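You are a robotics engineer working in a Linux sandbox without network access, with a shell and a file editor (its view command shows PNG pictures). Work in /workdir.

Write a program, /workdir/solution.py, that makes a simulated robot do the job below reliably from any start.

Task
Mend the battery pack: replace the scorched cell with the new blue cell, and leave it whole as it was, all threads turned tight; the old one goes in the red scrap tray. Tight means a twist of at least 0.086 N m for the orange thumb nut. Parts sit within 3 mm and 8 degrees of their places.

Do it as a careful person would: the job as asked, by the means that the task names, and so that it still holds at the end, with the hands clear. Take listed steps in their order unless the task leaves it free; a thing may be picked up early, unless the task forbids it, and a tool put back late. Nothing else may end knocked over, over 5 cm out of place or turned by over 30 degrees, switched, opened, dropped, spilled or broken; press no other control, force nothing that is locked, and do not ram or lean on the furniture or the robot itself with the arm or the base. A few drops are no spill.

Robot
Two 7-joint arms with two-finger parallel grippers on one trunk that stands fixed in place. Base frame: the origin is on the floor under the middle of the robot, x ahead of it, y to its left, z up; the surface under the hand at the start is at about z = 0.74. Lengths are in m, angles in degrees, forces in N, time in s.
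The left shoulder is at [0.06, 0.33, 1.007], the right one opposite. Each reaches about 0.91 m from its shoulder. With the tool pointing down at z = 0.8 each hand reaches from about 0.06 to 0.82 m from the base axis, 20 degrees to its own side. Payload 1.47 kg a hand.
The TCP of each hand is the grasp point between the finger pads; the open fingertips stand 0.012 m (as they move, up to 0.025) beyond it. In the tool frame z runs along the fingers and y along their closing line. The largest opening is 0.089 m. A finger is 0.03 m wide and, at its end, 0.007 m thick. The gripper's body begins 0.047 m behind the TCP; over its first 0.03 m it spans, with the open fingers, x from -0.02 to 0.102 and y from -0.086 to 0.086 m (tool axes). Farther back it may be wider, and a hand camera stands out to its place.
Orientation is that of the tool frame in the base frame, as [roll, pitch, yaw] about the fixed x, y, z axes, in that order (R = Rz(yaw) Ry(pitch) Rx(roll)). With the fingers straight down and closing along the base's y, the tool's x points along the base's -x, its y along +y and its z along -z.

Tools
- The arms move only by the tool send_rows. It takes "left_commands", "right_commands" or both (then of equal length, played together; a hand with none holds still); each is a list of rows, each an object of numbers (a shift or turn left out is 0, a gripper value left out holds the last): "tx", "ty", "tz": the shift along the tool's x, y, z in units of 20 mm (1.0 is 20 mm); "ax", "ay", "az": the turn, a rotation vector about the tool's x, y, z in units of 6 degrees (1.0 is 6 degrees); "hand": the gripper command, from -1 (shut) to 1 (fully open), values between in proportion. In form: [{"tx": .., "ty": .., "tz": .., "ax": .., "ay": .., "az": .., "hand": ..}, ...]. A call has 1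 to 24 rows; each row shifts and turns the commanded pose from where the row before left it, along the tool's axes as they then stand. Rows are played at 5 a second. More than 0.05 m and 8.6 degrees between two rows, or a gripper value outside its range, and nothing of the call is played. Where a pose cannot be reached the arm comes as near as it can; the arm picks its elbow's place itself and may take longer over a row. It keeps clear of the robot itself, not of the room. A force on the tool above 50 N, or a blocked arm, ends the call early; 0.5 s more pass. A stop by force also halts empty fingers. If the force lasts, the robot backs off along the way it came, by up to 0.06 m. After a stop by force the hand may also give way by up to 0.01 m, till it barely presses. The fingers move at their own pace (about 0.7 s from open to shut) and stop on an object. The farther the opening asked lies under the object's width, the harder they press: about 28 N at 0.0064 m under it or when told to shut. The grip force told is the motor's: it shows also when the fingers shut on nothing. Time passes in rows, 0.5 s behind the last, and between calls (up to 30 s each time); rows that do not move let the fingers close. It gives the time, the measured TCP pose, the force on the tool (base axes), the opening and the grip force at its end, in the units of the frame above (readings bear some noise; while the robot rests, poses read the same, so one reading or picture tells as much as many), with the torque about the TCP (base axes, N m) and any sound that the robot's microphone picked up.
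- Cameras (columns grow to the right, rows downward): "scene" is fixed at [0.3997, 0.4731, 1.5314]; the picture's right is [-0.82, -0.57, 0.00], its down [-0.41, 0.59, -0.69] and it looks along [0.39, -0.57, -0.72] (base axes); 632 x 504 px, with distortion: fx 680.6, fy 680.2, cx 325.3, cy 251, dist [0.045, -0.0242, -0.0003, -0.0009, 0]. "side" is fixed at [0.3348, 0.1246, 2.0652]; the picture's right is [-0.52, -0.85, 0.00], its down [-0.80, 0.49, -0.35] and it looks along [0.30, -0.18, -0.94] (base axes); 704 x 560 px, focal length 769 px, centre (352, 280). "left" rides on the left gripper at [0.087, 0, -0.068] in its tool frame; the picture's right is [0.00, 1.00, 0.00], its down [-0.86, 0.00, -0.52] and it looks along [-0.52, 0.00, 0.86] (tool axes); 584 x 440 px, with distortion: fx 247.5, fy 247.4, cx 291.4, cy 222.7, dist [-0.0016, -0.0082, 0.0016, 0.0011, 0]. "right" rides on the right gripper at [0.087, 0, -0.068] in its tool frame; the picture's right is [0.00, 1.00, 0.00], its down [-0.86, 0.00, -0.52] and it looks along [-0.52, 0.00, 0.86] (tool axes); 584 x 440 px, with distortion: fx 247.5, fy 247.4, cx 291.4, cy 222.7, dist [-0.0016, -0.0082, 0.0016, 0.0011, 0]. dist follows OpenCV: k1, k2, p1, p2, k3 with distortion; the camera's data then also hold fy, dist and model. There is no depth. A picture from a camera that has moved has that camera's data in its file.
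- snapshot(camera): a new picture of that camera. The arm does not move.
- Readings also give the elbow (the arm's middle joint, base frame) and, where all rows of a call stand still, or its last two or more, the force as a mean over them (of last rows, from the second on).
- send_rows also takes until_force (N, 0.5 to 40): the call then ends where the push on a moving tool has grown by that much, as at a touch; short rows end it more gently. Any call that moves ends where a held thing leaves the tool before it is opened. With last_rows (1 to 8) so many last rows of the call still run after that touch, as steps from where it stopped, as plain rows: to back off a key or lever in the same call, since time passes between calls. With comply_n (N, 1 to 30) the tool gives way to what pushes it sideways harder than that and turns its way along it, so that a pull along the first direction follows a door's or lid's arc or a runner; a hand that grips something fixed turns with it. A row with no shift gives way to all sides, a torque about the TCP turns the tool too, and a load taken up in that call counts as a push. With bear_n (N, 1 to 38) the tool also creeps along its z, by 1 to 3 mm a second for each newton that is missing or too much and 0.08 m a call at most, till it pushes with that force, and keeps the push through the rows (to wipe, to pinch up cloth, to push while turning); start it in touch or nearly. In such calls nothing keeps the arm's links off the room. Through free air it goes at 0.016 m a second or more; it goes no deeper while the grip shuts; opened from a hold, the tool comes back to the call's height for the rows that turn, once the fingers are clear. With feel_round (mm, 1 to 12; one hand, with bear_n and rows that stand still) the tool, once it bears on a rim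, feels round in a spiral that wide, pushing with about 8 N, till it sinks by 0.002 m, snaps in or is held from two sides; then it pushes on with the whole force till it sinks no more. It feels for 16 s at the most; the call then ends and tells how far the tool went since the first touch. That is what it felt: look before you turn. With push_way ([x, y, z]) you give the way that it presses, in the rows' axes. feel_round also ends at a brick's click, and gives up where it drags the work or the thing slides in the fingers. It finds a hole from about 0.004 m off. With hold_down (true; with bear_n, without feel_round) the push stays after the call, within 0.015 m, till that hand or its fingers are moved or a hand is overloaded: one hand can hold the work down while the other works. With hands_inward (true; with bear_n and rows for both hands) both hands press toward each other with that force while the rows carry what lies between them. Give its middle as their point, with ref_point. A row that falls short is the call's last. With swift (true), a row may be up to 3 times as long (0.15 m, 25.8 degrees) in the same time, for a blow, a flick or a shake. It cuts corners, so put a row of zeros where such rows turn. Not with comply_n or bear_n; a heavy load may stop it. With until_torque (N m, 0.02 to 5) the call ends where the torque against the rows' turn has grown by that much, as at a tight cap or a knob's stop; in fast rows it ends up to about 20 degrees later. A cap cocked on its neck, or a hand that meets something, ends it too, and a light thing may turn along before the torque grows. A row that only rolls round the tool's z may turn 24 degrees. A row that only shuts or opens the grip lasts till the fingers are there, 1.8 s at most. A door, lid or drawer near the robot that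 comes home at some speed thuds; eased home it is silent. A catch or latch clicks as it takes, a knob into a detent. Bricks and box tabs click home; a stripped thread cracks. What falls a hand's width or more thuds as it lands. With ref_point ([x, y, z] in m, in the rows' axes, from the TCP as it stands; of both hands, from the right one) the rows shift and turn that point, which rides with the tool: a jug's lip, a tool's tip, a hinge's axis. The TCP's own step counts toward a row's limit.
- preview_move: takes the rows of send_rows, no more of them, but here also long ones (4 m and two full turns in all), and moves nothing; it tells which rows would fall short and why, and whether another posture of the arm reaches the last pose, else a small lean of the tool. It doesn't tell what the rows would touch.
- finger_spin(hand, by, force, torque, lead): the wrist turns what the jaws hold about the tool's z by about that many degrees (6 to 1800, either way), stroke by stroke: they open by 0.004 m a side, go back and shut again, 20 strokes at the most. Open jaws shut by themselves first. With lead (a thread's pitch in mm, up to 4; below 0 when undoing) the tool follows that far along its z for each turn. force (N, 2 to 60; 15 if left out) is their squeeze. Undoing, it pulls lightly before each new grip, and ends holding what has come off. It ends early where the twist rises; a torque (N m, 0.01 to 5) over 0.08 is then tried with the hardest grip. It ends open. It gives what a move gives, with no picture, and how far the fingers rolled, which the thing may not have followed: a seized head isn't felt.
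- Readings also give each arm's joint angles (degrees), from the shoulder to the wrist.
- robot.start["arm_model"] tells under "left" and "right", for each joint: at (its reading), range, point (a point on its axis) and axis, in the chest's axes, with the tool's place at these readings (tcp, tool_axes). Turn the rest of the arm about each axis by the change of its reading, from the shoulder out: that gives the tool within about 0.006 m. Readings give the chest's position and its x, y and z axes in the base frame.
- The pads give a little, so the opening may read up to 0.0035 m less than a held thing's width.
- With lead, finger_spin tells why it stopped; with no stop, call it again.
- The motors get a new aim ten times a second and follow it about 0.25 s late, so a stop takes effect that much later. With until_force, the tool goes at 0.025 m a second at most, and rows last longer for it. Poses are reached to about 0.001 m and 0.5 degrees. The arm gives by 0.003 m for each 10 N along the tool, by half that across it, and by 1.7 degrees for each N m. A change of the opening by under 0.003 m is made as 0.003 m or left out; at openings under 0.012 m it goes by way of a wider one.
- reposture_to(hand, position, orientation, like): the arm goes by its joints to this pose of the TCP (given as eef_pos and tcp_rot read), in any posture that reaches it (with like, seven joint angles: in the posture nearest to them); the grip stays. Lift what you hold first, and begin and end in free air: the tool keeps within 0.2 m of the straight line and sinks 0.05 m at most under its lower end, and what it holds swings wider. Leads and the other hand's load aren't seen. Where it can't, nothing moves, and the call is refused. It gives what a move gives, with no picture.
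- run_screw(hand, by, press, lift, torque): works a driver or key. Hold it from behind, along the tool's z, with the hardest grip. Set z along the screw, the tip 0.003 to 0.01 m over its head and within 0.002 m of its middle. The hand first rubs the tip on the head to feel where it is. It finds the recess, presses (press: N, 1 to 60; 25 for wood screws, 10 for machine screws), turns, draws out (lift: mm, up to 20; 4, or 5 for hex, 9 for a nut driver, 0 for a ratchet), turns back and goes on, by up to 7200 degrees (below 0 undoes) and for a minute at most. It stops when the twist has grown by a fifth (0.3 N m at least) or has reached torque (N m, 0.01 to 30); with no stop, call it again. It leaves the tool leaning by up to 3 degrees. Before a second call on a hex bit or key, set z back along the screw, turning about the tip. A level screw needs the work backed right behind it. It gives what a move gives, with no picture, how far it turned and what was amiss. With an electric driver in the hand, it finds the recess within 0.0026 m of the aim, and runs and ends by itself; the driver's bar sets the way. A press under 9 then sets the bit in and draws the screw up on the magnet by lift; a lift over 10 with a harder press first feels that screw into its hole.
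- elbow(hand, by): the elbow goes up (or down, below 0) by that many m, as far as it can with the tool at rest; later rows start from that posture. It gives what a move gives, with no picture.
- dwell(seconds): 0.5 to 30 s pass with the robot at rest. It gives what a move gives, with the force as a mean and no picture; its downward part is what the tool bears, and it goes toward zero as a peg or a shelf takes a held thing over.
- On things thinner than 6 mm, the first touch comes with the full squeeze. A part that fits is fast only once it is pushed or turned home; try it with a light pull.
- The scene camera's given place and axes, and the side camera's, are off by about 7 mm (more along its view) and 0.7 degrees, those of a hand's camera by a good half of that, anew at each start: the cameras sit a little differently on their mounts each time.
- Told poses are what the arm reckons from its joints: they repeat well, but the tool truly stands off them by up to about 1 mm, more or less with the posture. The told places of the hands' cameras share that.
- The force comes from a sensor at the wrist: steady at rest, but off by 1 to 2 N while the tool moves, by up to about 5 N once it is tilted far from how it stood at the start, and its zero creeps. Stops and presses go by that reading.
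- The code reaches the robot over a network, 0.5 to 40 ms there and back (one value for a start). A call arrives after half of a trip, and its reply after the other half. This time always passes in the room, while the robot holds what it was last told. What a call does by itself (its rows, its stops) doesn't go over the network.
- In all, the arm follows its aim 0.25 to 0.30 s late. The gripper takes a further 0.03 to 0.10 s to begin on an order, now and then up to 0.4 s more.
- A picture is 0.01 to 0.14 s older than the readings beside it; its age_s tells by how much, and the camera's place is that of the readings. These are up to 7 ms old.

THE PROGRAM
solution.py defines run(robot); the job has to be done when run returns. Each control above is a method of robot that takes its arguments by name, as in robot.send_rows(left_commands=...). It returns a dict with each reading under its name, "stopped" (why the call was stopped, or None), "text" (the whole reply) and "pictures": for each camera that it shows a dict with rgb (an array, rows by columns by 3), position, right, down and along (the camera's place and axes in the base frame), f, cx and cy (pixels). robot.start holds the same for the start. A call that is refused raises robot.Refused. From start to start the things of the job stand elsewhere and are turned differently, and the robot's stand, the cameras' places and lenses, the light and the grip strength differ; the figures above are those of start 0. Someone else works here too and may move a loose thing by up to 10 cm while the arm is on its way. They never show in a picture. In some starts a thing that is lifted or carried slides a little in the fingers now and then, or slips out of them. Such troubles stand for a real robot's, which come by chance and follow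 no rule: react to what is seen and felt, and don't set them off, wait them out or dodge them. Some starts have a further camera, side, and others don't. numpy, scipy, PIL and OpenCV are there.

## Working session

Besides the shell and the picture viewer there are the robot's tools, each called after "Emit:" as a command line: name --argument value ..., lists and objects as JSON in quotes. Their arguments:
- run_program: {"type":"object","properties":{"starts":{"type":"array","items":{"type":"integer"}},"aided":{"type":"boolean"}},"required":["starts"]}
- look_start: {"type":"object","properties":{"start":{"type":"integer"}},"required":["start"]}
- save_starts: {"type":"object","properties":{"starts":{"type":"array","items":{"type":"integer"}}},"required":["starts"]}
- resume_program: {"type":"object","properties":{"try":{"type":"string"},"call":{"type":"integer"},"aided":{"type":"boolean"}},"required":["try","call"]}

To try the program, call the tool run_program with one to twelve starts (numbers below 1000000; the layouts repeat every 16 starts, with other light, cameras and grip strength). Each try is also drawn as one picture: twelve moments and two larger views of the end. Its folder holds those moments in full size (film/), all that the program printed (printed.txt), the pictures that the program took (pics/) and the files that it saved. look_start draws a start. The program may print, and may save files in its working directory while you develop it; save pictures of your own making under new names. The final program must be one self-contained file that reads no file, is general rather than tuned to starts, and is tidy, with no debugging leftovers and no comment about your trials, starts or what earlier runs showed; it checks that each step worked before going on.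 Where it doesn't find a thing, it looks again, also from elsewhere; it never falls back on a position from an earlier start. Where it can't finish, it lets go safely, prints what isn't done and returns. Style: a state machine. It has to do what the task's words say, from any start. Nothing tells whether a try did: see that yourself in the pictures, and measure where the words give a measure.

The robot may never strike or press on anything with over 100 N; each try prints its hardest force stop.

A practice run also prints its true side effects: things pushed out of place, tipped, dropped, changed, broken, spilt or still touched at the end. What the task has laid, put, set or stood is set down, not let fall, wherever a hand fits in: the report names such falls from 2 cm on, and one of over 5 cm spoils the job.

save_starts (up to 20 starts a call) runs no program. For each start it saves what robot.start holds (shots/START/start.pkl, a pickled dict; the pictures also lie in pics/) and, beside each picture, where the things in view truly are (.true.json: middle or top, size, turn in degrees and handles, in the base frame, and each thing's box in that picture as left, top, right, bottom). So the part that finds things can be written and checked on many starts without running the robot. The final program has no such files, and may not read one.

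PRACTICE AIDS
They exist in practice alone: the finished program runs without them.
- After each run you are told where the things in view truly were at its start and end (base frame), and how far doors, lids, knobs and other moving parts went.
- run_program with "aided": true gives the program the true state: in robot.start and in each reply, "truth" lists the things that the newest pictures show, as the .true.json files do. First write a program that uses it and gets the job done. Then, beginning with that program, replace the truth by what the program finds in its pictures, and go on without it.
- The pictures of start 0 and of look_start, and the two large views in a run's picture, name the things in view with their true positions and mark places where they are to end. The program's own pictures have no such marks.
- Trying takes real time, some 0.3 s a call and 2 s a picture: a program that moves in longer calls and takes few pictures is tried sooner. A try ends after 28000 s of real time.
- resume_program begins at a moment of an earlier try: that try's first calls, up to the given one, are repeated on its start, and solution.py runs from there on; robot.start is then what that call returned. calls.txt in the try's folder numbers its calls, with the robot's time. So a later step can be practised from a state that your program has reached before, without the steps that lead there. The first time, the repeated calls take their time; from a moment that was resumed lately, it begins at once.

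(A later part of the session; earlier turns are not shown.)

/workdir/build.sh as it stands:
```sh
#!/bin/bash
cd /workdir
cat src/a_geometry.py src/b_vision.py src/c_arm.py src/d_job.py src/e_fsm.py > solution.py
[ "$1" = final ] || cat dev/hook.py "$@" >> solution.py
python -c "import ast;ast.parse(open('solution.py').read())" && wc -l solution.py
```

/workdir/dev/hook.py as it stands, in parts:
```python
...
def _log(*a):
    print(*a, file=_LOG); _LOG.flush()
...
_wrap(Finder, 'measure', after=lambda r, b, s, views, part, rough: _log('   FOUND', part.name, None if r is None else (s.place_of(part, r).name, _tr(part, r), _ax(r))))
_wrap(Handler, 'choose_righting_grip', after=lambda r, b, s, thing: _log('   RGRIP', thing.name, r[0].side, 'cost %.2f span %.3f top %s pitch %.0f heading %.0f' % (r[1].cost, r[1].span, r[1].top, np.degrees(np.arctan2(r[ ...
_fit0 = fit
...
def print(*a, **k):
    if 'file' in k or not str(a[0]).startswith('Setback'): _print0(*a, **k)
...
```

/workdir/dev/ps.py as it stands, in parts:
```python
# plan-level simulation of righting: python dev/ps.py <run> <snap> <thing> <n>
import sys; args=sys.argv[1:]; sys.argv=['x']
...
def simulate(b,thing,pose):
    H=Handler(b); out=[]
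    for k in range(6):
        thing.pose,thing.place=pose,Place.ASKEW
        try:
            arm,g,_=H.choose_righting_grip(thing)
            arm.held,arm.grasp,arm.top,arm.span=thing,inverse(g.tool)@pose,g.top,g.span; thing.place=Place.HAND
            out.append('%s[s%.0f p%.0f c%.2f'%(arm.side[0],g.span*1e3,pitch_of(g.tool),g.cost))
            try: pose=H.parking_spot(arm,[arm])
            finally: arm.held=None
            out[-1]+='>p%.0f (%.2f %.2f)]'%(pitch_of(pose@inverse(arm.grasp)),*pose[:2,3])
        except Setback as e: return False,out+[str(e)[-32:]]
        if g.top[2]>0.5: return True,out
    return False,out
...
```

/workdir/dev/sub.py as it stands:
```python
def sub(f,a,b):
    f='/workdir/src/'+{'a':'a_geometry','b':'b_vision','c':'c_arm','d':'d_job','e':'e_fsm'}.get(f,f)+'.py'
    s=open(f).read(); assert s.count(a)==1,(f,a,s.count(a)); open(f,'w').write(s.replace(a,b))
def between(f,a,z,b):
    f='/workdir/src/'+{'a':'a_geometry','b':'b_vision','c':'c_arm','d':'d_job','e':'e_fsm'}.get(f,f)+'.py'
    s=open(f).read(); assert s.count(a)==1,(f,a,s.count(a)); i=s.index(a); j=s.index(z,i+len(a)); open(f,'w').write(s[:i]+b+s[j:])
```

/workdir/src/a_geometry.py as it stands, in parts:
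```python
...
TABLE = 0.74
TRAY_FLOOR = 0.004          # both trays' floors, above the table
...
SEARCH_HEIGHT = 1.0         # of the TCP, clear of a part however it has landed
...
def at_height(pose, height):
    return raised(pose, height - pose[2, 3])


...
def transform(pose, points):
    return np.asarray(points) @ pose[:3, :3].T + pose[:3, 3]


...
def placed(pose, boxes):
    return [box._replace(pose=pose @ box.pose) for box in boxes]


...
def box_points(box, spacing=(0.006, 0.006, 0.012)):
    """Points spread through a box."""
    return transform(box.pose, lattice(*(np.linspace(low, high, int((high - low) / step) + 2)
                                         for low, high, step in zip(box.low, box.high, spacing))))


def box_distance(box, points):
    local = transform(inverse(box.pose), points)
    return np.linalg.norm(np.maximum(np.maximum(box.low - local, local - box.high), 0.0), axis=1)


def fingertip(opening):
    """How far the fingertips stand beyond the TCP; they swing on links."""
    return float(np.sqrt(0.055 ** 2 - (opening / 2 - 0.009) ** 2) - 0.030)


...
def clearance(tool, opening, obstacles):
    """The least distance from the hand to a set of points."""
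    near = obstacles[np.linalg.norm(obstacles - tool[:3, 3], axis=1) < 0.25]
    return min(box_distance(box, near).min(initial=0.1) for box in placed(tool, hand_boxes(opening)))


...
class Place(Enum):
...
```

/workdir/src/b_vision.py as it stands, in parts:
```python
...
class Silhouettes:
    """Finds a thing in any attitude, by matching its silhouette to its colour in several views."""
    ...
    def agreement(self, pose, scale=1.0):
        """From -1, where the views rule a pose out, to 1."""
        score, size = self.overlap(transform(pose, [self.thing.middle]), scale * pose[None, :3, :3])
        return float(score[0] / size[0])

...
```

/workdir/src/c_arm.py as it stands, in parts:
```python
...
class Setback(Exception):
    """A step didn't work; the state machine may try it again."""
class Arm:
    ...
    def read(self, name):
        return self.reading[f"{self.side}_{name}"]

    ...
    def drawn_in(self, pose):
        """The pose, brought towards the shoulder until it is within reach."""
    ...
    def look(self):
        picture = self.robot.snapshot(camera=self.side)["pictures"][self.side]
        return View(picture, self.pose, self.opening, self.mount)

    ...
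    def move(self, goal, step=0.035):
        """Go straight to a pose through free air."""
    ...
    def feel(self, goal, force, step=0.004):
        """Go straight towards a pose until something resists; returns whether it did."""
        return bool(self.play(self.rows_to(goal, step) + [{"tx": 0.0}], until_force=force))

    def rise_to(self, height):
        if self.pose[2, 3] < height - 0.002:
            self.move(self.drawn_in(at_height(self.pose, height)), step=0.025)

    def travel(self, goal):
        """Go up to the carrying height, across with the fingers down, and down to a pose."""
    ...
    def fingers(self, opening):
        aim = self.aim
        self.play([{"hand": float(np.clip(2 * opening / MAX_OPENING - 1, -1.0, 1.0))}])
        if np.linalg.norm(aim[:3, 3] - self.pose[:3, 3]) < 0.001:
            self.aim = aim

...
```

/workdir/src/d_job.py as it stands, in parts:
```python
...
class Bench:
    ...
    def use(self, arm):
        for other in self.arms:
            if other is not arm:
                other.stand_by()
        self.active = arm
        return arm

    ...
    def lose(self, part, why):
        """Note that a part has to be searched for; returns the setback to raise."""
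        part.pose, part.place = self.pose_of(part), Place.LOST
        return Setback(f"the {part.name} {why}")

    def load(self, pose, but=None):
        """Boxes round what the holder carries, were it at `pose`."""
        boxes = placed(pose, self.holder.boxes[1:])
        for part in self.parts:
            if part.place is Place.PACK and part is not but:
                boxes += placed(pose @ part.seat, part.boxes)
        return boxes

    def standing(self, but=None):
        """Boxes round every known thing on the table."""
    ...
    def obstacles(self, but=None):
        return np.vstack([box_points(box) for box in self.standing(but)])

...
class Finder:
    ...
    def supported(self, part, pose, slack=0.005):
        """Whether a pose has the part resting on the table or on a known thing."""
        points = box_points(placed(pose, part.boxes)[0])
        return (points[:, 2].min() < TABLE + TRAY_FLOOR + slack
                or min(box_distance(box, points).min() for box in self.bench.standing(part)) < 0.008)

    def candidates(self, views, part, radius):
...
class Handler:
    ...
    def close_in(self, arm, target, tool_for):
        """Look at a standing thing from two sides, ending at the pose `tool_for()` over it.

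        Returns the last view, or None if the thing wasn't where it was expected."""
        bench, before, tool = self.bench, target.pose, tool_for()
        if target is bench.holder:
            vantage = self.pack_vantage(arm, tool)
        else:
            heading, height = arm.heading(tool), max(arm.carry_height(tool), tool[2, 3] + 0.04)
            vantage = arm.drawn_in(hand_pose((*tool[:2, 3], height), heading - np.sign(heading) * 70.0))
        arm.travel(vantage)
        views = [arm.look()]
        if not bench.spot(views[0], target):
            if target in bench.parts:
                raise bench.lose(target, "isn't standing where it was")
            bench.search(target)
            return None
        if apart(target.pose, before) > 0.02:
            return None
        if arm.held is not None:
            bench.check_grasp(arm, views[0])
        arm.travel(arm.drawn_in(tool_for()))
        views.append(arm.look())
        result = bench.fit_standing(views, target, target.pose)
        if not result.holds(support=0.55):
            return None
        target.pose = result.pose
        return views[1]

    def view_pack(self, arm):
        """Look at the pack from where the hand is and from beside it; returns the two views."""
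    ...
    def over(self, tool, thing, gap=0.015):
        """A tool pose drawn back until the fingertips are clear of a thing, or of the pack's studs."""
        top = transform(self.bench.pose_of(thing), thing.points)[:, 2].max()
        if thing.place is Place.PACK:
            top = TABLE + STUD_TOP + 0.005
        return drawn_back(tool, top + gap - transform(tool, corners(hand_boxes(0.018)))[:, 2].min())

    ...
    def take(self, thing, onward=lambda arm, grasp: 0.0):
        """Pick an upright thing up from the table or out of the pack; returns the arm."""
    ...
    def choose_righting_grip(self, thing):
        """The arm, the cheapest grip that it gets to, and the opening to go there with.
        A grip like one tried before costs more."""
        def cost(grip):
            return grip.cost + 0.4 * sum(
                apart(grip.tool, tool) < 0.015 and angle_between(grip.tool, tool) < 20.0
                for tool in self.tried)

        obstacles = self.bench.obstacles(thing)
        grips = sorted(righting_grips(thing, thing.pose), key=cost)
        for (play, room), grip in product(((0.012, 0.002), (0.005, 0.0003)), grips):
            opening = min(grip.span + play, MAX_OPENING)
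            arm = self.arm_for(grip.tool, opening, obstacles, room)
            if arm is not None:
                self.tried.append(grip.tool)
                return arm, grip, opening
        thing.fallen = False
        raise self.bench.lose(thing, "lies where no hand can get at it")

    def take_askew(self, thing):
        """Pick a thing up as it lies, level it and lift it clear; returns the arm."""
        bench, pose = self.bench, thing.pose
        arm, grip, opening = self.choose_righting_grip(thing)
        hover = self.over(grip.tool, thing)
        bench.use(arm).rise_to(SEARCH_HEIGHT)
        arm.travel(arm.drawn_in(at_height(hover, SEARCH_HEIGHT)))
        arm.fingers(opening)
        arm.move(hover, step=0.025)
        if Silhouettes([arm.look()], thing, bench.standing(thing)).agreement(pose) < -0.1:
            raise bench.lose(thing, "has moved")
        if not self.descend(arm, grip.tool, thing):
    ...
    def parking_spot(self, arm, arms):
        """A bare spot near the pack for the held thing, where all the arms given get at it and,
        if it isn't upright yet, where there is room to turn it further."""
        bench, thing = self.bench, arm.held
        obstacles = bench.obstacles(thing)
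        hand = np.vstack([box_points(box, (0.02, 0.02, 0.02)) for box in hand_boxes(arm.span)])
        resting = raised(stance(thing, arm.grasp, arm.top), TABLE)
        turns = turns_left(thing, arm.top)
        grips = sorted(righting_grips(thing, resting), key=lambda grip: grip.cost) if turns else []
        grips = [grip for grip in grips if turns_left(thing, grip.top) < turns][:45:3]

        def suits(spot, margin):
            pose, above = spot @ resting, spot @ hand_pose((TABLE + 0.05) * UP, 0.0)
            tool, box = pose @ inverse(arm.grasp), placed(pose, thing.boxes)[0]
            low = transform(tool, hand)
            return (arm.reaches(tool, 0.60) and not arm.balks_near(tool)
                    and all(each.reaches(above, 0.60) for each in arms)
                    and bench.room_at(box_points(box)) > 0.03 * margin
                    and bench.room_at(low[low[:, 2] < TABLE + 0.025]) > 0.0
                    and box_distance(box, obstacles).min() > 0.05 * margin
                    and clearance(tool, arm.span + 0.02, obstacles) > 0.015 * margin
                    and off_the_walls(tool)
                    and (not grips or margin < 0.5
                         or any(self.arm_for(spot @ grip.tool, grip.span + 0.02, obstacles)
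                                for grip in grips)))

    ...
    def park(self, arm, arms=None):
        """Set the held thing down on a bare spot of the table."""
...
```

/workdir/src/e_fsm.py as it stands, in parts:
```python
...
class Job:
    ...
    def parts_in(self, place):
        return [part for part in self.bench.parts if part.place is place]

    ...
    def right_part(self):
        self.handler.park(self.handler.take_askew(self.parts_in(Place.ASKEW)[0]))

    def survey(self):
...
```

View /workdir/tmp/m.png

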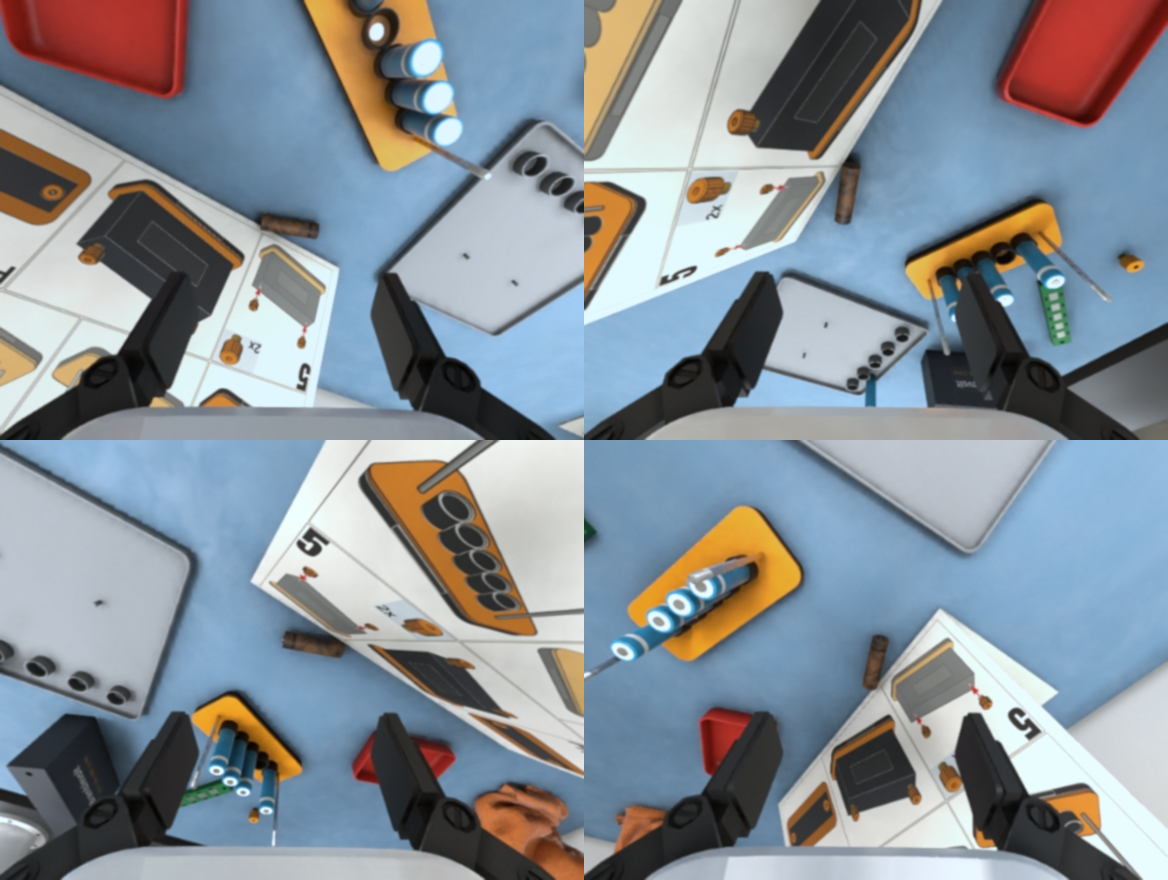

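```bash
cd /workdir && python - <<'E'
import json,glob
for s in range(0,16):
    fs=glob.glob(f'shots/{s}/pics/*scene*.true.json')
    T=json.load(open(fs[0])); T=T if isinstance(T,list) else T.get('things',T)
    if s==0:
        for t in T: print({k:v for k,v in t.items() if k!='box'})
    d={t['name']:t for t in T}
    print(s,[(n[:8],t.get('centre'),t.get('yaw')) for n,t in d.items() if 'leaf' in n or 'holder' in n or 'parts' in n or 'scrap' in n])
E
```

```text
{'name': 'cell holder', 'centre': [0.644, -0.048, 0.795], 'size': [0.172, 0.072, 0.111], 'yaw': -123.0, 'tilt': 0, 'foot_top_z': [0.74, 0.851]}
{'name': 'blue cell', 'centre': [0.71, 0.163, 0.776], 'size': [0.018, 0.018, 0.065], 'yaw': 50.0, 'tilt': 0, 'foot_top_z': [0.744, 0.809]}
{'name': 'pack cover', 'centre': [0.644, -0.048, 0.796], 'size': [0.156, 0.039, 0.08], 'yaw': -123.0, 'tilt': 0, 'foot_top_z': [0.756, 0.836]}
{'name': 'orange thumb nut', 'centre': [0.681, 0.008, 0.846], 'size': [0.018, 0.018, 0.02], 'yaw': -123.0, 'tilt': 0, 'foot_top_z': [0.836, 0.856]}
{'name': 'orange thumb nut', 'centre': [0.607, -0.104, 0.846], 'size': [0.018, 0.018, 0.02], 'yaw': -123.0, 'tilt': 0, 'foot_top_z': [0.836, 0.856]}
{'name': 'red scrap tray', 'top': [0.804, -0.228, 0.744], 'size': [0.114, 0.084], 'yaw': -97.0}
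{'name': 'pack parts tray', 'centre': [0.746, 0.219, 0.748], 'size': [0.23, 0.23, 0.016], 'yaw': -85.0, 'tilt': 0, 'foot_top_z': [0.74, 0.756]}
0 [('cell hol', [0.644, -0.048, 0.795], -123.0), ('red scra', None, -97.0), ('pack par', [0.746, 0.219, 0.748], -85.0)]
1 [('cell hol', [0.535, -0.096, 0.795], -56.0), ('red scra', [0.662, -0.282, 0.752], -122.0), ('pack par', [0.657, 0.184, 0.748], -91.0)]
2 [('cell hol', [0.604, 0.016, 0.795], -107.0), ('red scra', [0.719, -0.171, 0.752], -54.0), ('pack par', [0.699, 0.253, 0.748], -85.0)]
3 [('cell hol', [0.617, -0.107, 0.795], -85.0), ('red scra', [0.629, -0.283, 0.752], -101.0), ('pack par', [0.602, 0.152, 0.748], -94.0)]
4 [('cell hol', [0.631, 0.134, 0.795], -102.0), ('red scra', [0.615, -0.041, 0.752], -86.0), ('pack par', [0.598, 0.362, 0.748], -102.0), ('battery ', [0.86, 0.136, 0.873], -92.0)]
5 [('cell hol', [0.655, 0.03, 0.795], -76.0), ('red scra', [0.699, -0.167, 0.752], -95.0)]
6 [('cell hol', [0.571, -0.032, 0.795], -128.0), ('red scra', [0.677, -0.228, 0.752], -111.0), ('pack par', [0.648, 0.209, 0.748], -97.0)]
7 [('cell hol', [0.516, -0.059, 0.795], -91.0), ('red scra', [0.62, -0.245, 0.752], -113.0), ('pack par', [0.609, 0.222, 0.748], -90.0)]
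8 [('cell hol', [0.577, 0.087, 0.795], -99.0), ('red scra', [0.603, -0.098, 0.752], 139.0), ('pack par', [0.606, 0.319, 0.748], -93.0)]
9 [('cell hol', [0.581, -0.067, 0.795], -100.0), ('red scra', [0.694, -0.251, 0.752], -85.0), ('pack par', [0.654, 0.16, 0.748], -90.0)]
10 [('cell hol', [0.514, -0.122, 0.795], -94.0), ('red scra', [0.644, -0.296, 0.752], -71.0), ('pack par', [0.604, 0.167, 0.748], -90.0)]
11 [('cell hol', [0.642, 0.032, 0.795], -82.0), ('red scra', [0.736, -0.142, 0.752], -97.0)]
12 [('cell hol', [0.576, -0.088, 0.795], -93.0), ('red scra', [0.649, -0.269, 0.752], -93.0), ('pack par', [0.602, 0.146, 0.748], -89.0)]
13 [('cell hol', [0.543, 0.06, 0.795], -116.0), ('red scra', [0.631, -0.138, 0.752], -73.0), ('battery ', [0.828, -0.046, 0.873], -91.0)]
14 [('cell hol', [0.612, -0.008, 0.795], -57.0), ('red scra', [0.649, -0.192, 0.752], -98.0), ('pack par', [0.648, 0.277, 0.748], -84.0)]
15 [('cell hol', [0.573, -0.066, 0.795], -75.0), ('red scra', None, 58.0)]
```

View /workdir/start0/pics/000_scene.png

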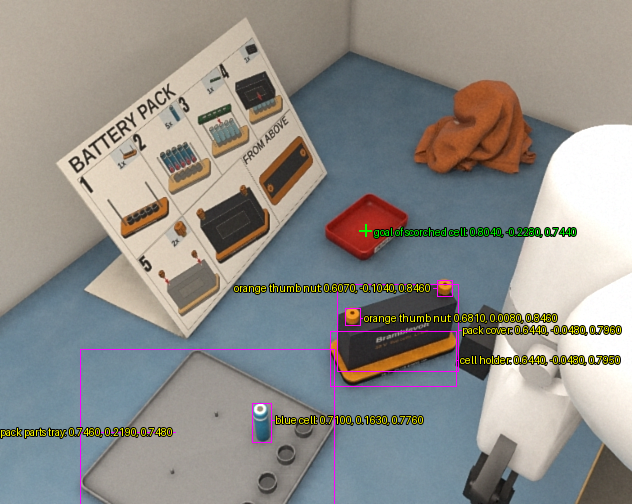

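```bash
cd /workdir && python - <<'E'
import json,glob,pickle
seen={}
for f in sorted(glob.glob('shots/*/pics/*.true.json')):
    s=int(f.split('/')[1])%16
    T=json.load(open(f)); T=T if isinstance(T,list) else T.get('things',T)
    for t in T:
        if 'leaf' in t['name'] or 'shirt' in t['name']: seen.setdefault((s,t['name']),t)
for f in sorted(glob.glob('runs/03[45]*/snap0[01]*.pkl')):
    s=int(f.split('start')[1].split('/')[0])%16
    if sum(k[0]==s for k in seen)>=2: continue
    for t in pickle.load(open(f,'rb')).get('truth',[]):
        if 'leaf' in t['name'] or 'shirt' in t['name']: seen.setdefault((s,t['name']),t)
for k in sorted(seen): t=seen[k]; print(k,t.get('centre'),t.get('size'),t.get('yaw'),t.get('foot_top_z'))
E
```

```text
(0, 'battery pack leaflet') [1.012, -0.091, 0.873] [0.42, 0.193, 0.265] -84.0 [0.74, 1.005]
(1, 'battery pack leaflet') [0.911, -0.119, 0.873] [0.42, 0.193, 0.265] -87.0 [0.74, 1.005]
(2, 'battery pack leaflet') [0.945, 0.002, 0.873] [0.42, 0.193, 0.265] -89.0 [0.74, 1.005]
(3, 'battery pack leaflet') [0.852, -0.069, 0.873] [0.42, 0.193, 0.265] -88.0 [0.74, 1.005]
(4, 'battery pack leaflet') [0.86, 0.136, 0.873] [0.42, 0.193, 0.265] -92.0 [0.74, 1.005]
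(4, 'orange workshop t-shirt') [0.609, -0.389, 0.776] None None None
(5, 'battery pack leaflet') [0.957, 0.041, 0.873] [0.42, 0.193, 0.265] -84.0 [0.74, 1.005]
(6, 'battery pack leaflet') [0.908, -0.111, 0.873] [0.42, 0.193, 0.265] -87.0 [0.74, 1.005]
(7, 'battery pack leaflet') [0.858, -0.015, 0.873] [0.42, 0.193, 0.265] -95.0 [0.74, 1.005]
(7, 'orange workshop t-shirt') [0.609, -0.539, 0.776] None None None
(8, 'battery pack leaflet') [0.86, 0.097, 0.873] [0.42, 0.193, 0.265] -90.0 [0.74, 1.005]
(8, 'orange workshop t-shirt') [0.609, -0.438, 0.776] None None None
(9, 'battery pack leaflet') [0.929, -0.127, 0.873] [0.42, 0.193, 0.265] -88.0 [0.74, 1.005]
(10, 'battery pack leaflet') [0.866, -0.063, 0.873] [0.42, 0.193, 0.265] -87.0 [0.74, 1.005]
(10, 'orange workshop t-shirt') [0.609, -0.588, 0.776] None None None
(11, 'battery pack leaflet') [0.964, 0.038, 0.873] [0.42, 0.193, 0.265] -96.0 [0.74, 1.005]
(11, 'orange workshop t-shirt') [0.709, -0.438, 0.776] None None None
(12, 'battery pack leaflet') [0.853, -0.162, 0.873] [0.42, 0.193, 0.265] -91.0 [0.74, 1.005]
(12, 'orange workshop t-shirt') [0.609, -0.588, 0.776] None None None
(13, 'battery pack leaflet') [0.828, -0.046, 0.873] [0.42, 0.193, 0.265] -91.0 [0.74, 1.005]
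(13, 'orange workshop t-shirt') [0.609, -0.439, 0.776] None None None
(14, 'battery pack leaflet') [0.904, 0.077, 0.873] [0.42, 0.193, 0.265] -91.0 [0.74, 1.005]
(14, 'orange workshop t-shirt') [0.659, -0.489, 0.776] None None None
(15, 'battery pack leaflet') [0.948, -0.066, 0.873] [0.42, 0.193, 0.265] -88.0 [0.74, 1.005]
```

```bash
cd /workdir && n=$(grep -n "can't be gripped in the usual" runs/035_start51/log.txt | head -1 | cut -d: -f1); sed -n "$((n-3)),$((n+32))p" runs/035_start51/log.txt | cut -c1-215; grep -n -i "drop\|slipped" runs/035_start51/log.txt | cut -c1-200 | head; cat runs/035_start51/printed.txt | tail -5; ls runs/035_start51 | grep -v snap
```

```text
   fit thumb nut 1 sup 0.00 vis 1.00 [ 464.4 -127.9  740. ] yaw 158.9 TRUE-ERR [ 0.4  79.08 -0.  ] yaw 0.0 tilt 0
   fit thumb nut 1 sup 0.00 vis 0.00 [ 464.4 -209.9  740. ] yaw 180.0 TRUE-ERR [ 0.4  -2.92  0.  ] yaw 0.0 tilt 0
   fit thumb nut 1 sup 0.64 vis 1.00 [ 546.8 -146.4  740. ] yaw -161.1 TRUE-ERR [-0.23  1.58 -0.01] yaw 0.0 tilt 180
!!!! SETBACK the thumb nut can't be gripped in the usual way where it stands
   RGRIP thumb nut right cost 0.04 span 0.018 top [0. 0. 1.] pitch 0 heading 159 in thing [ 6.92 -5.75 29.85]
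#599 t935 r right_part/take_askew/rise_to/move n6 [0.4645, -0.1278, 1.0005] [-180.0, -0.1, 43.8] err [0.3 0.6 0.5] F[-0.4, 0.4, -0.1] Mz-0.02 w0.034 g0.0   q=4,-4,21,116,2,68,-18 ey=-0.31
#600 t939 r right_part/take_askew/travel/move n16 [0.5382, -0.1431, 1.0] [-179.7, -0.2, 159.4] err [-0.16  0.13  0.  ] F[-0.5, 0.1, 0.1] Mz-0.02 w0.034 g0.2   q=2,8,20,102,-3,70,-135 ey=-0.31
#601 t939 r right_part/take_askew/fingers n1 [0.5382, -0.1431, 1.0] [-179.7, -0.2, 159.4]  F[-0.6, 0.2, 0.0] Mz-0.02 w0.03 g0.0   q=2,8,20,102,-3,70,-135 ey=-0.31
#602 t942 r right_part/take_askew/move n10 [0.5385, -0.1423, 0.7989] [-180.0, 0.2, 159.3] err [ 0.14  0.93 -0.49] F[-0.3, 0.4, 0.0] Mz-0.02 w0.03 g0.0   q=4,23,17,117,-11,40,-130 ey=-0.30
#603 SNAP 126 right_part/take_askew/look
#604 t943 r right_part/take_askew/descend/move n2 [0.5397, -0.1433, 0.7921] [-180.0, 0.2, 159.3] err [ 1.34 -0.07  0.71] F[-0.5, 0.3, -0.2] Mz-0.02 w0.03 g0.1   q=4,24,17,117,-11,39,-130 ey=-0.30
#605 t945 r right_part/take_askew/descend/feel n7 [0.5373, -0.1429, 0.7692] [179.8, -0.3, 159.2] err [-1.06  0.33 -0.64] F[-0.4, 0.3, 0.3] Mz-0.01 w0.03 g0.1 {'until_force': 4.0}  q=4,26,17,118,-12,36,-129 ey=-0.30
#606 t946 r right_part/take_askew/grip/fingers n1 [0.5373, -0.1429, 0.7691] [179.8, -0.3, 159.2]  F[-0.3, 0.4, 0.3] Mz-0.02 w0.0172 g28.1   q=4,26,17,118,-12,36,-129 ey=-0.30
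#607 t947 r right_part/take_askew/lift/feel n2 [0.5375, -0.1428, 0.7724] [179.8, -0.3, 159.2] err [0.2 0.1 0.3] F[-0.7, 0.2, 0.0] Mz-0.02 w0.0172 g28.1 {'until_force': 6.0}  q=4,26,17,118,-12,37,-129 ey=-0.30
#608 t952 r right_part/take_askew/lift/feel n24 [0.5386, -0.1437, 0.8662] [179.7, -0.3, 159.2] err [  1.3   -0.8  -19.61] F[-0.3, 0.2, -0.3] Mz-0.02 w0.0172 g28.1 {'until_force': 6.0}  q=1,16,20,115,-6,49,-133 ey=-0
#609 t954 r right_part/take_askew/lift/feel n6 [0.5382, -0.1438, 0.8854] [179.8, -0.3, 159.2]  F[-0.4, 0.4, 0.0] Mz-0.02 w0.0172 g28.3 {'until_force': 6.0}  q=1,14,21,114,-5,52,-133 ey=-0.31
#610 t955 r right_part/park/travel/rise_to/move n2 [0.5388, -0.1439, 0.9026] [179.8, -0.3, 159.2] err [ 0.6  -0.1  -0.21] F[-0.6, 0.3, -0.1] Mz-0.02 w0.0172 g27.8   q=1,13,21,112,-5,55,-134 ey=-0.31
#611 t957 r right_part/park/travel/move n5 [0.4551, -0.1225, 0.9025] [-180.0, -0.6, 150.1] err [-0.12  0.49 -0.31] F[-0.2, 0.3, 0.0] Mz-0.02 w0.0172 g28.0   q=3,0,23,127,0,52,-122 ey=-0.31
#612 SNAP 127 right_part/park/look
   HELD thumb nut true-believed (tool axes) [-0.46 -0.32  0.33] tilt 180 yaw 0.0
      f sup 0.40 vis 0.47 [-0.04  0.    3.56] [-0. -0. -0.] 
      f sup 0.40 vis 0.47 [-0.09 -0.01  8.4 ] [-0. -0. -0.] 
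      f sup 0.30 vis 0.47 [-0.05  0.    4.6 ] [-0. -0. -0.] 
      f sup 0.47 vis 0.47 [-0.01  0.    0.57] [-0.01 -0.   -0.  ] 
      f sup 0.34 vis 0.45 [ 0.04  0.06 -3.35] [-0. -0. -0.] 
      f sup 0.43 vis 0.47 [ 0.08  0.03 -7.21] [-0. -0. -0.] 
      f sup 0.37 vis 0.47 [  0.12   0.05 -11.2 ] [-0. -0. -0.] 
      f sup 0.13 vis 0.51 [  0.11  -0.17 -10.69] [ 0.02 -0.    0.01] 
   grasp thumb nut change [-0.04  0.    3.57] [-0.01 -0.   -0.  ] now [-10.29  -0.05  32.63] TRUE-ERR [-0.23  0.5  -3.23] yaw 0.0 tilt 180
#613 t958 r right_part/park/set_down/travel/rise_to/move n2 [0.455, -0.1222, 0.9065] [-180.0, -0.5, 150.1] err [-0.1   0.3   0.04] F[-0.2, 0.2, 0.1] Mz-0.03 w0.0172 g28.0   q=3,0,23,127,0,52,-122 ey=-0.31
#614 t959 r right_part/park/set_down/travel/move n2 [0.455, -0.1223, 0.9064] [179.7, -0.2, 149.6] err [-0.2   0.7  -0.06] F[-0.3, 0.4, 0.0] Mz-0.02 w0.0172 g28.1   q=3,0,23,127,0,52,-122 ey=-0.31
#615 t960 r right_part/park/set_down/travel/move n6 [0.4549, -0.1225, 0.8023] [179.8, -0.2, 150.1] err [-0.3   0.5  -0.08] F[-0.2, 0.1, 0.3] Mz-0.02 w0.0172 g28.1   q=5,12,22,133,-7,35,-117 ey=-0.30
#616 SNAP 128 right_part/park/set_down/look
   HELD thumb nut true-believed (tool axes) [-0.46 -0.29 -3.36] tilt 180 yaw 0.0
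      f sup 0.39 vis 0.48 [ 0.    0.32 -1.  ] [-0.02  0.   -0.02] 
      f sup 0.29 vis 0.48 [-0.01  0.19  4.02] [-0.01  0.   -0.01] 
355:>>>> DROP scorched cell f 0.96 pitch 20
359:!!!! SETBACK the scorched cell slipped out of the fingers
510:>>>> DROP contact board f 0.87 pitch 20
514:!!!! SETBACK the contact board slipped out of the fingers
602:>>>> DROP cover f 0.87 pitch 0
606:!!!! SETBACK the cover slipped out of the fingers
The pack is mended and the scorched cell is in the scrap tray.
calls [1012, 178]
calls.txt
film
film.png
log.txt
pics
printed.txt
solution.py
truth.pkl
```

```bash
cd /workdir && python - <<'E'
exec(open('dev/sub.py').read())
sub('d','''        points = box_points(placed(pose, part.boxes)[0])
        return (points[:, 2].min() < TABLE + TRAY_FLOOR + slack
                or min(box_distance(box, points).min() for box in self.bench.standing(part)) < 0.008)
''','''        height = transform(pose, part.points)[:, 2].min() - TABLE
        if height < TRAY_FLOOR + slack:
            return height > -2 * slack
        return gap_between(placed(pose, part.boxes), self.bench.standing(part)) < 0.008
''')
sub('a','''def fingertip(opening):''','''def gap_between(boxes, others):
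    points = np.vstack([box_points(box) for box in boxes])
    return min((box_distance(other, points).min() for other in others), default=np.inf)


def fingertip(opening):''')
sub('d','''        """The arm, the cheapest grip that it gets to, and the opening to go there with.
        A grip like one tried before costs more."""''','''        """The arm, the cheapest grip that it gets to and the opening to go there with, or None.
        A grip like one tried before costs more."""''')
sub('d','''        thing.fallen = False
        raise self.bench.lose(thing, "lies where no hand can get at it")

    def take_askew(self, thing):
        """Pick a thing up as it lies, level it and lift it clear; returns the arm."""
        bench, pose = self.bench, thing.pose
        arm, grip, opening = self.choose_righting_grip(thing)
        hover = self.over(grip.tool, thing)
        bench.use(arm).rise_to(SEARCH_HEIGHT)
        arm.travel(arm.drawn_in(at_height(hover, SEARCH_HEIGHT)))
        arm.fingers(opening)
        arm.move(hover, step=0.025)
        if Silhouettes([arm.look()], thing, bench.standing(thing)).agreement(pose) < -0.1:
''','''        return None

    def take_askew(self, thing, arm, grip, opening):
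        """Pick a thing up as it lies, level it and lift it clear; returns the arm."""
        bench, pose = self.bench, thing.pose
        hover = self.over(grip.tool, thing)
        bench.use(arm).rise_to(SEARCH_HEIGHT)
        arm.travel(arm.drawn_in(at_height(hover, SEARCH_HEIGHT)))
        arm.fingers(opening)
        if arm.feel(hover, force=5.0, step=0.008):
            arm.rise_to(SEARCH_HEIGHT)
            raise Setback(f"something is in the way of the {thing.name}")
        if Silhouettes([arm.look()], thing, bench.standing(thing)).agreement(pose) < -0.1:
''')
sub('d','''        obstacles = bench.obstacles(thing)
        hand = np.vstack(''','''        obstacles = bench.obstacles(thing)
        hemmed = [placed(part.pose, part.boxes)[0] for part in bench.parts if part.place is Place.ASKEW]
        hand = np.vstack(''')
sub('d','''                    and clearance(tool, arm.span + 0.02, obstacles) > 0.015 * margin
''','''                    and gap_between([box], hemmed) > 0.10 * margin
                    and clearance(tool, arm.span + 0.02, obstacles) > 0.015 * margin
''')
sub('e','''        self.handler.park(self.handler.take_askew(self.parts_in(Place.ASKEW)[0]))
''','''        handler, askew = self.handler, self.parts_in(Place.ASKEW)
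        for part in askew:
            approach = handler.choose_righting_grip(part)
            if approach is not None:
                handler.park(handler.take_askew(part, *approach))
                return
        part = askew[0]
        for other in self.parts_in(Place.TABLE):
            if gap_between(placed(other.pose, other.boxes), placed(part.pose, part.boxes)) < other.height:
                handler.park(handler.take(other))
                break
        part.fallen = False
        raise self.bench.lose(part, "lies where no hand can get at it")
''')
s=open('dev/hook.py').read()
s=s.replace("after=lambda r, b, s, thing: _log('   RGRIP'","after=lambda r, b, s, thing: r and _log('   RGRIP'")
open('dev/hook.py','w').write(s)
s=open('dev/ps.py').read()
s=s.replace("            arm,g,_=H.choose_righting_grip(thing)\n","            r=H.choose_righting_grip(thing)\n            if r is None: return False,out+['no grip']\n            arm,g,_=r\n")
open('dev/ps.py','w').write(s)
E
cat dev/drop.py tmp/o1.py
```

```text
# ===== deliberate drops, to practise the recovery =====
_DROPPED = Counter(); _move0 = Arm.move; _DR = None
DROP = {'thumb nut': 1, 'cover': 1, 'contact board': 1, 'new cell': 1, 'scorched cell': 1}
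PITCHES = (0, 0, 30, 60); WHEN = None
def _move(self, goal, step=0.035):
    global _DR
    if _DR is None: _DR = np.random.default_rng(int(abs(self.robot.start['left_eef_pos'][0]) * 1e4) + int(_time.time()) % 1000)
    t = self.held; st = _stack()
    if t is not None and st.endswith('travel') and 'right_part' not in st and _DROPPED[t] < DROP.get(t.name, 0) and apart(self.pose, goal) > 0.03 and (WHEN is None or any(w in st for w in WHEN)):
        _DROPPED[t] += 1; f = _DR.uniform(0.0, 1.0); p = _DR.choice(PITCHES)
        mid = frame(self.pose[:3, 3] * (1 - f) + goal[:3, 3] * f, self.pose[:3, :3]) @ turn('y', p)
        mid = at_height(mid, max(mid[2, 3], self.carry_height(mid)))
        if not self.reaches(mid): mid = self.drawn_in(mid)
        _log('>>>> DROP', t.name, 'f %.2f pitch %d' % (f, p))
        rows = self.rows_to(mid, step); self.play(rows[:-1] or [{'tx': 0.0}]); rows[-1]['hand'] = 2 * (self.span + 0.01) / MAX_OPENING - 1
        self.play(rows[-1:] + [{'tx': 0.0}]); self.fingers(0.0)
    return _move0(self, goal, step)
Arm.move = _move
LIFT_DROP = {}; _LD = Counter(); _feel0 = Arm.feel
def _feel(self, goal, force, step=0.004):
    global _DR
    if _DR is None: _DR = np.random.default_rng(int(abs(self.robot.start['left_eef_pos'][0]) * 1e4) + int(_time.time()) % 1000)
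    t = self.held; st = _stack()
    if t is not None and st.endswith('take/lift') and goal[2, 3] - self.pose[2, 3] > 0.025 and _LD[t] < LIFT_DROP.get(t.name, 0):
        _LD[t] += 1; H = goal[2, 3] - self.pose[2, 3]; f = _DR.uniform(0.9, 1.0) if t.name == "contact board" else _DR.uniform(0.45, 1.0)
        _feel0(self, raised(self.pose, f * H), force, step)
        free = f * H > 0.032 if t.name == 'contact board' else True
        mid = self.pose @ frame((_DR.uniform(-0.003, 0.003), _DR.uniform(-0.002, 0.002), 0)) @ turn('y', _DR.uniform(-4, 4)) if free else self.pose
        _log('>>>> DROP at lift', t.name, 'h %.0f' % (f * H * 1e3))
        self.play(self.rows_to(mid, step) + [{'tx': 0.0}]); self.fingers(self.span + 0.008); self.fingers(0.0)
    return _feel0(self, goal, force, step)
Arm.feel = _feel
DROP = {'cover': 1, 'contact board': 1, 'scorched cell': 1}; PITCHES = (0, 0, 20); WHEN = ('scrap_cell', 'fit_board', 'fit_cover'); Job.VISITS_PER_STATE = 8
```

```bash
cd /workdir && ./build.sh
```

```text
2075 solution.py
```

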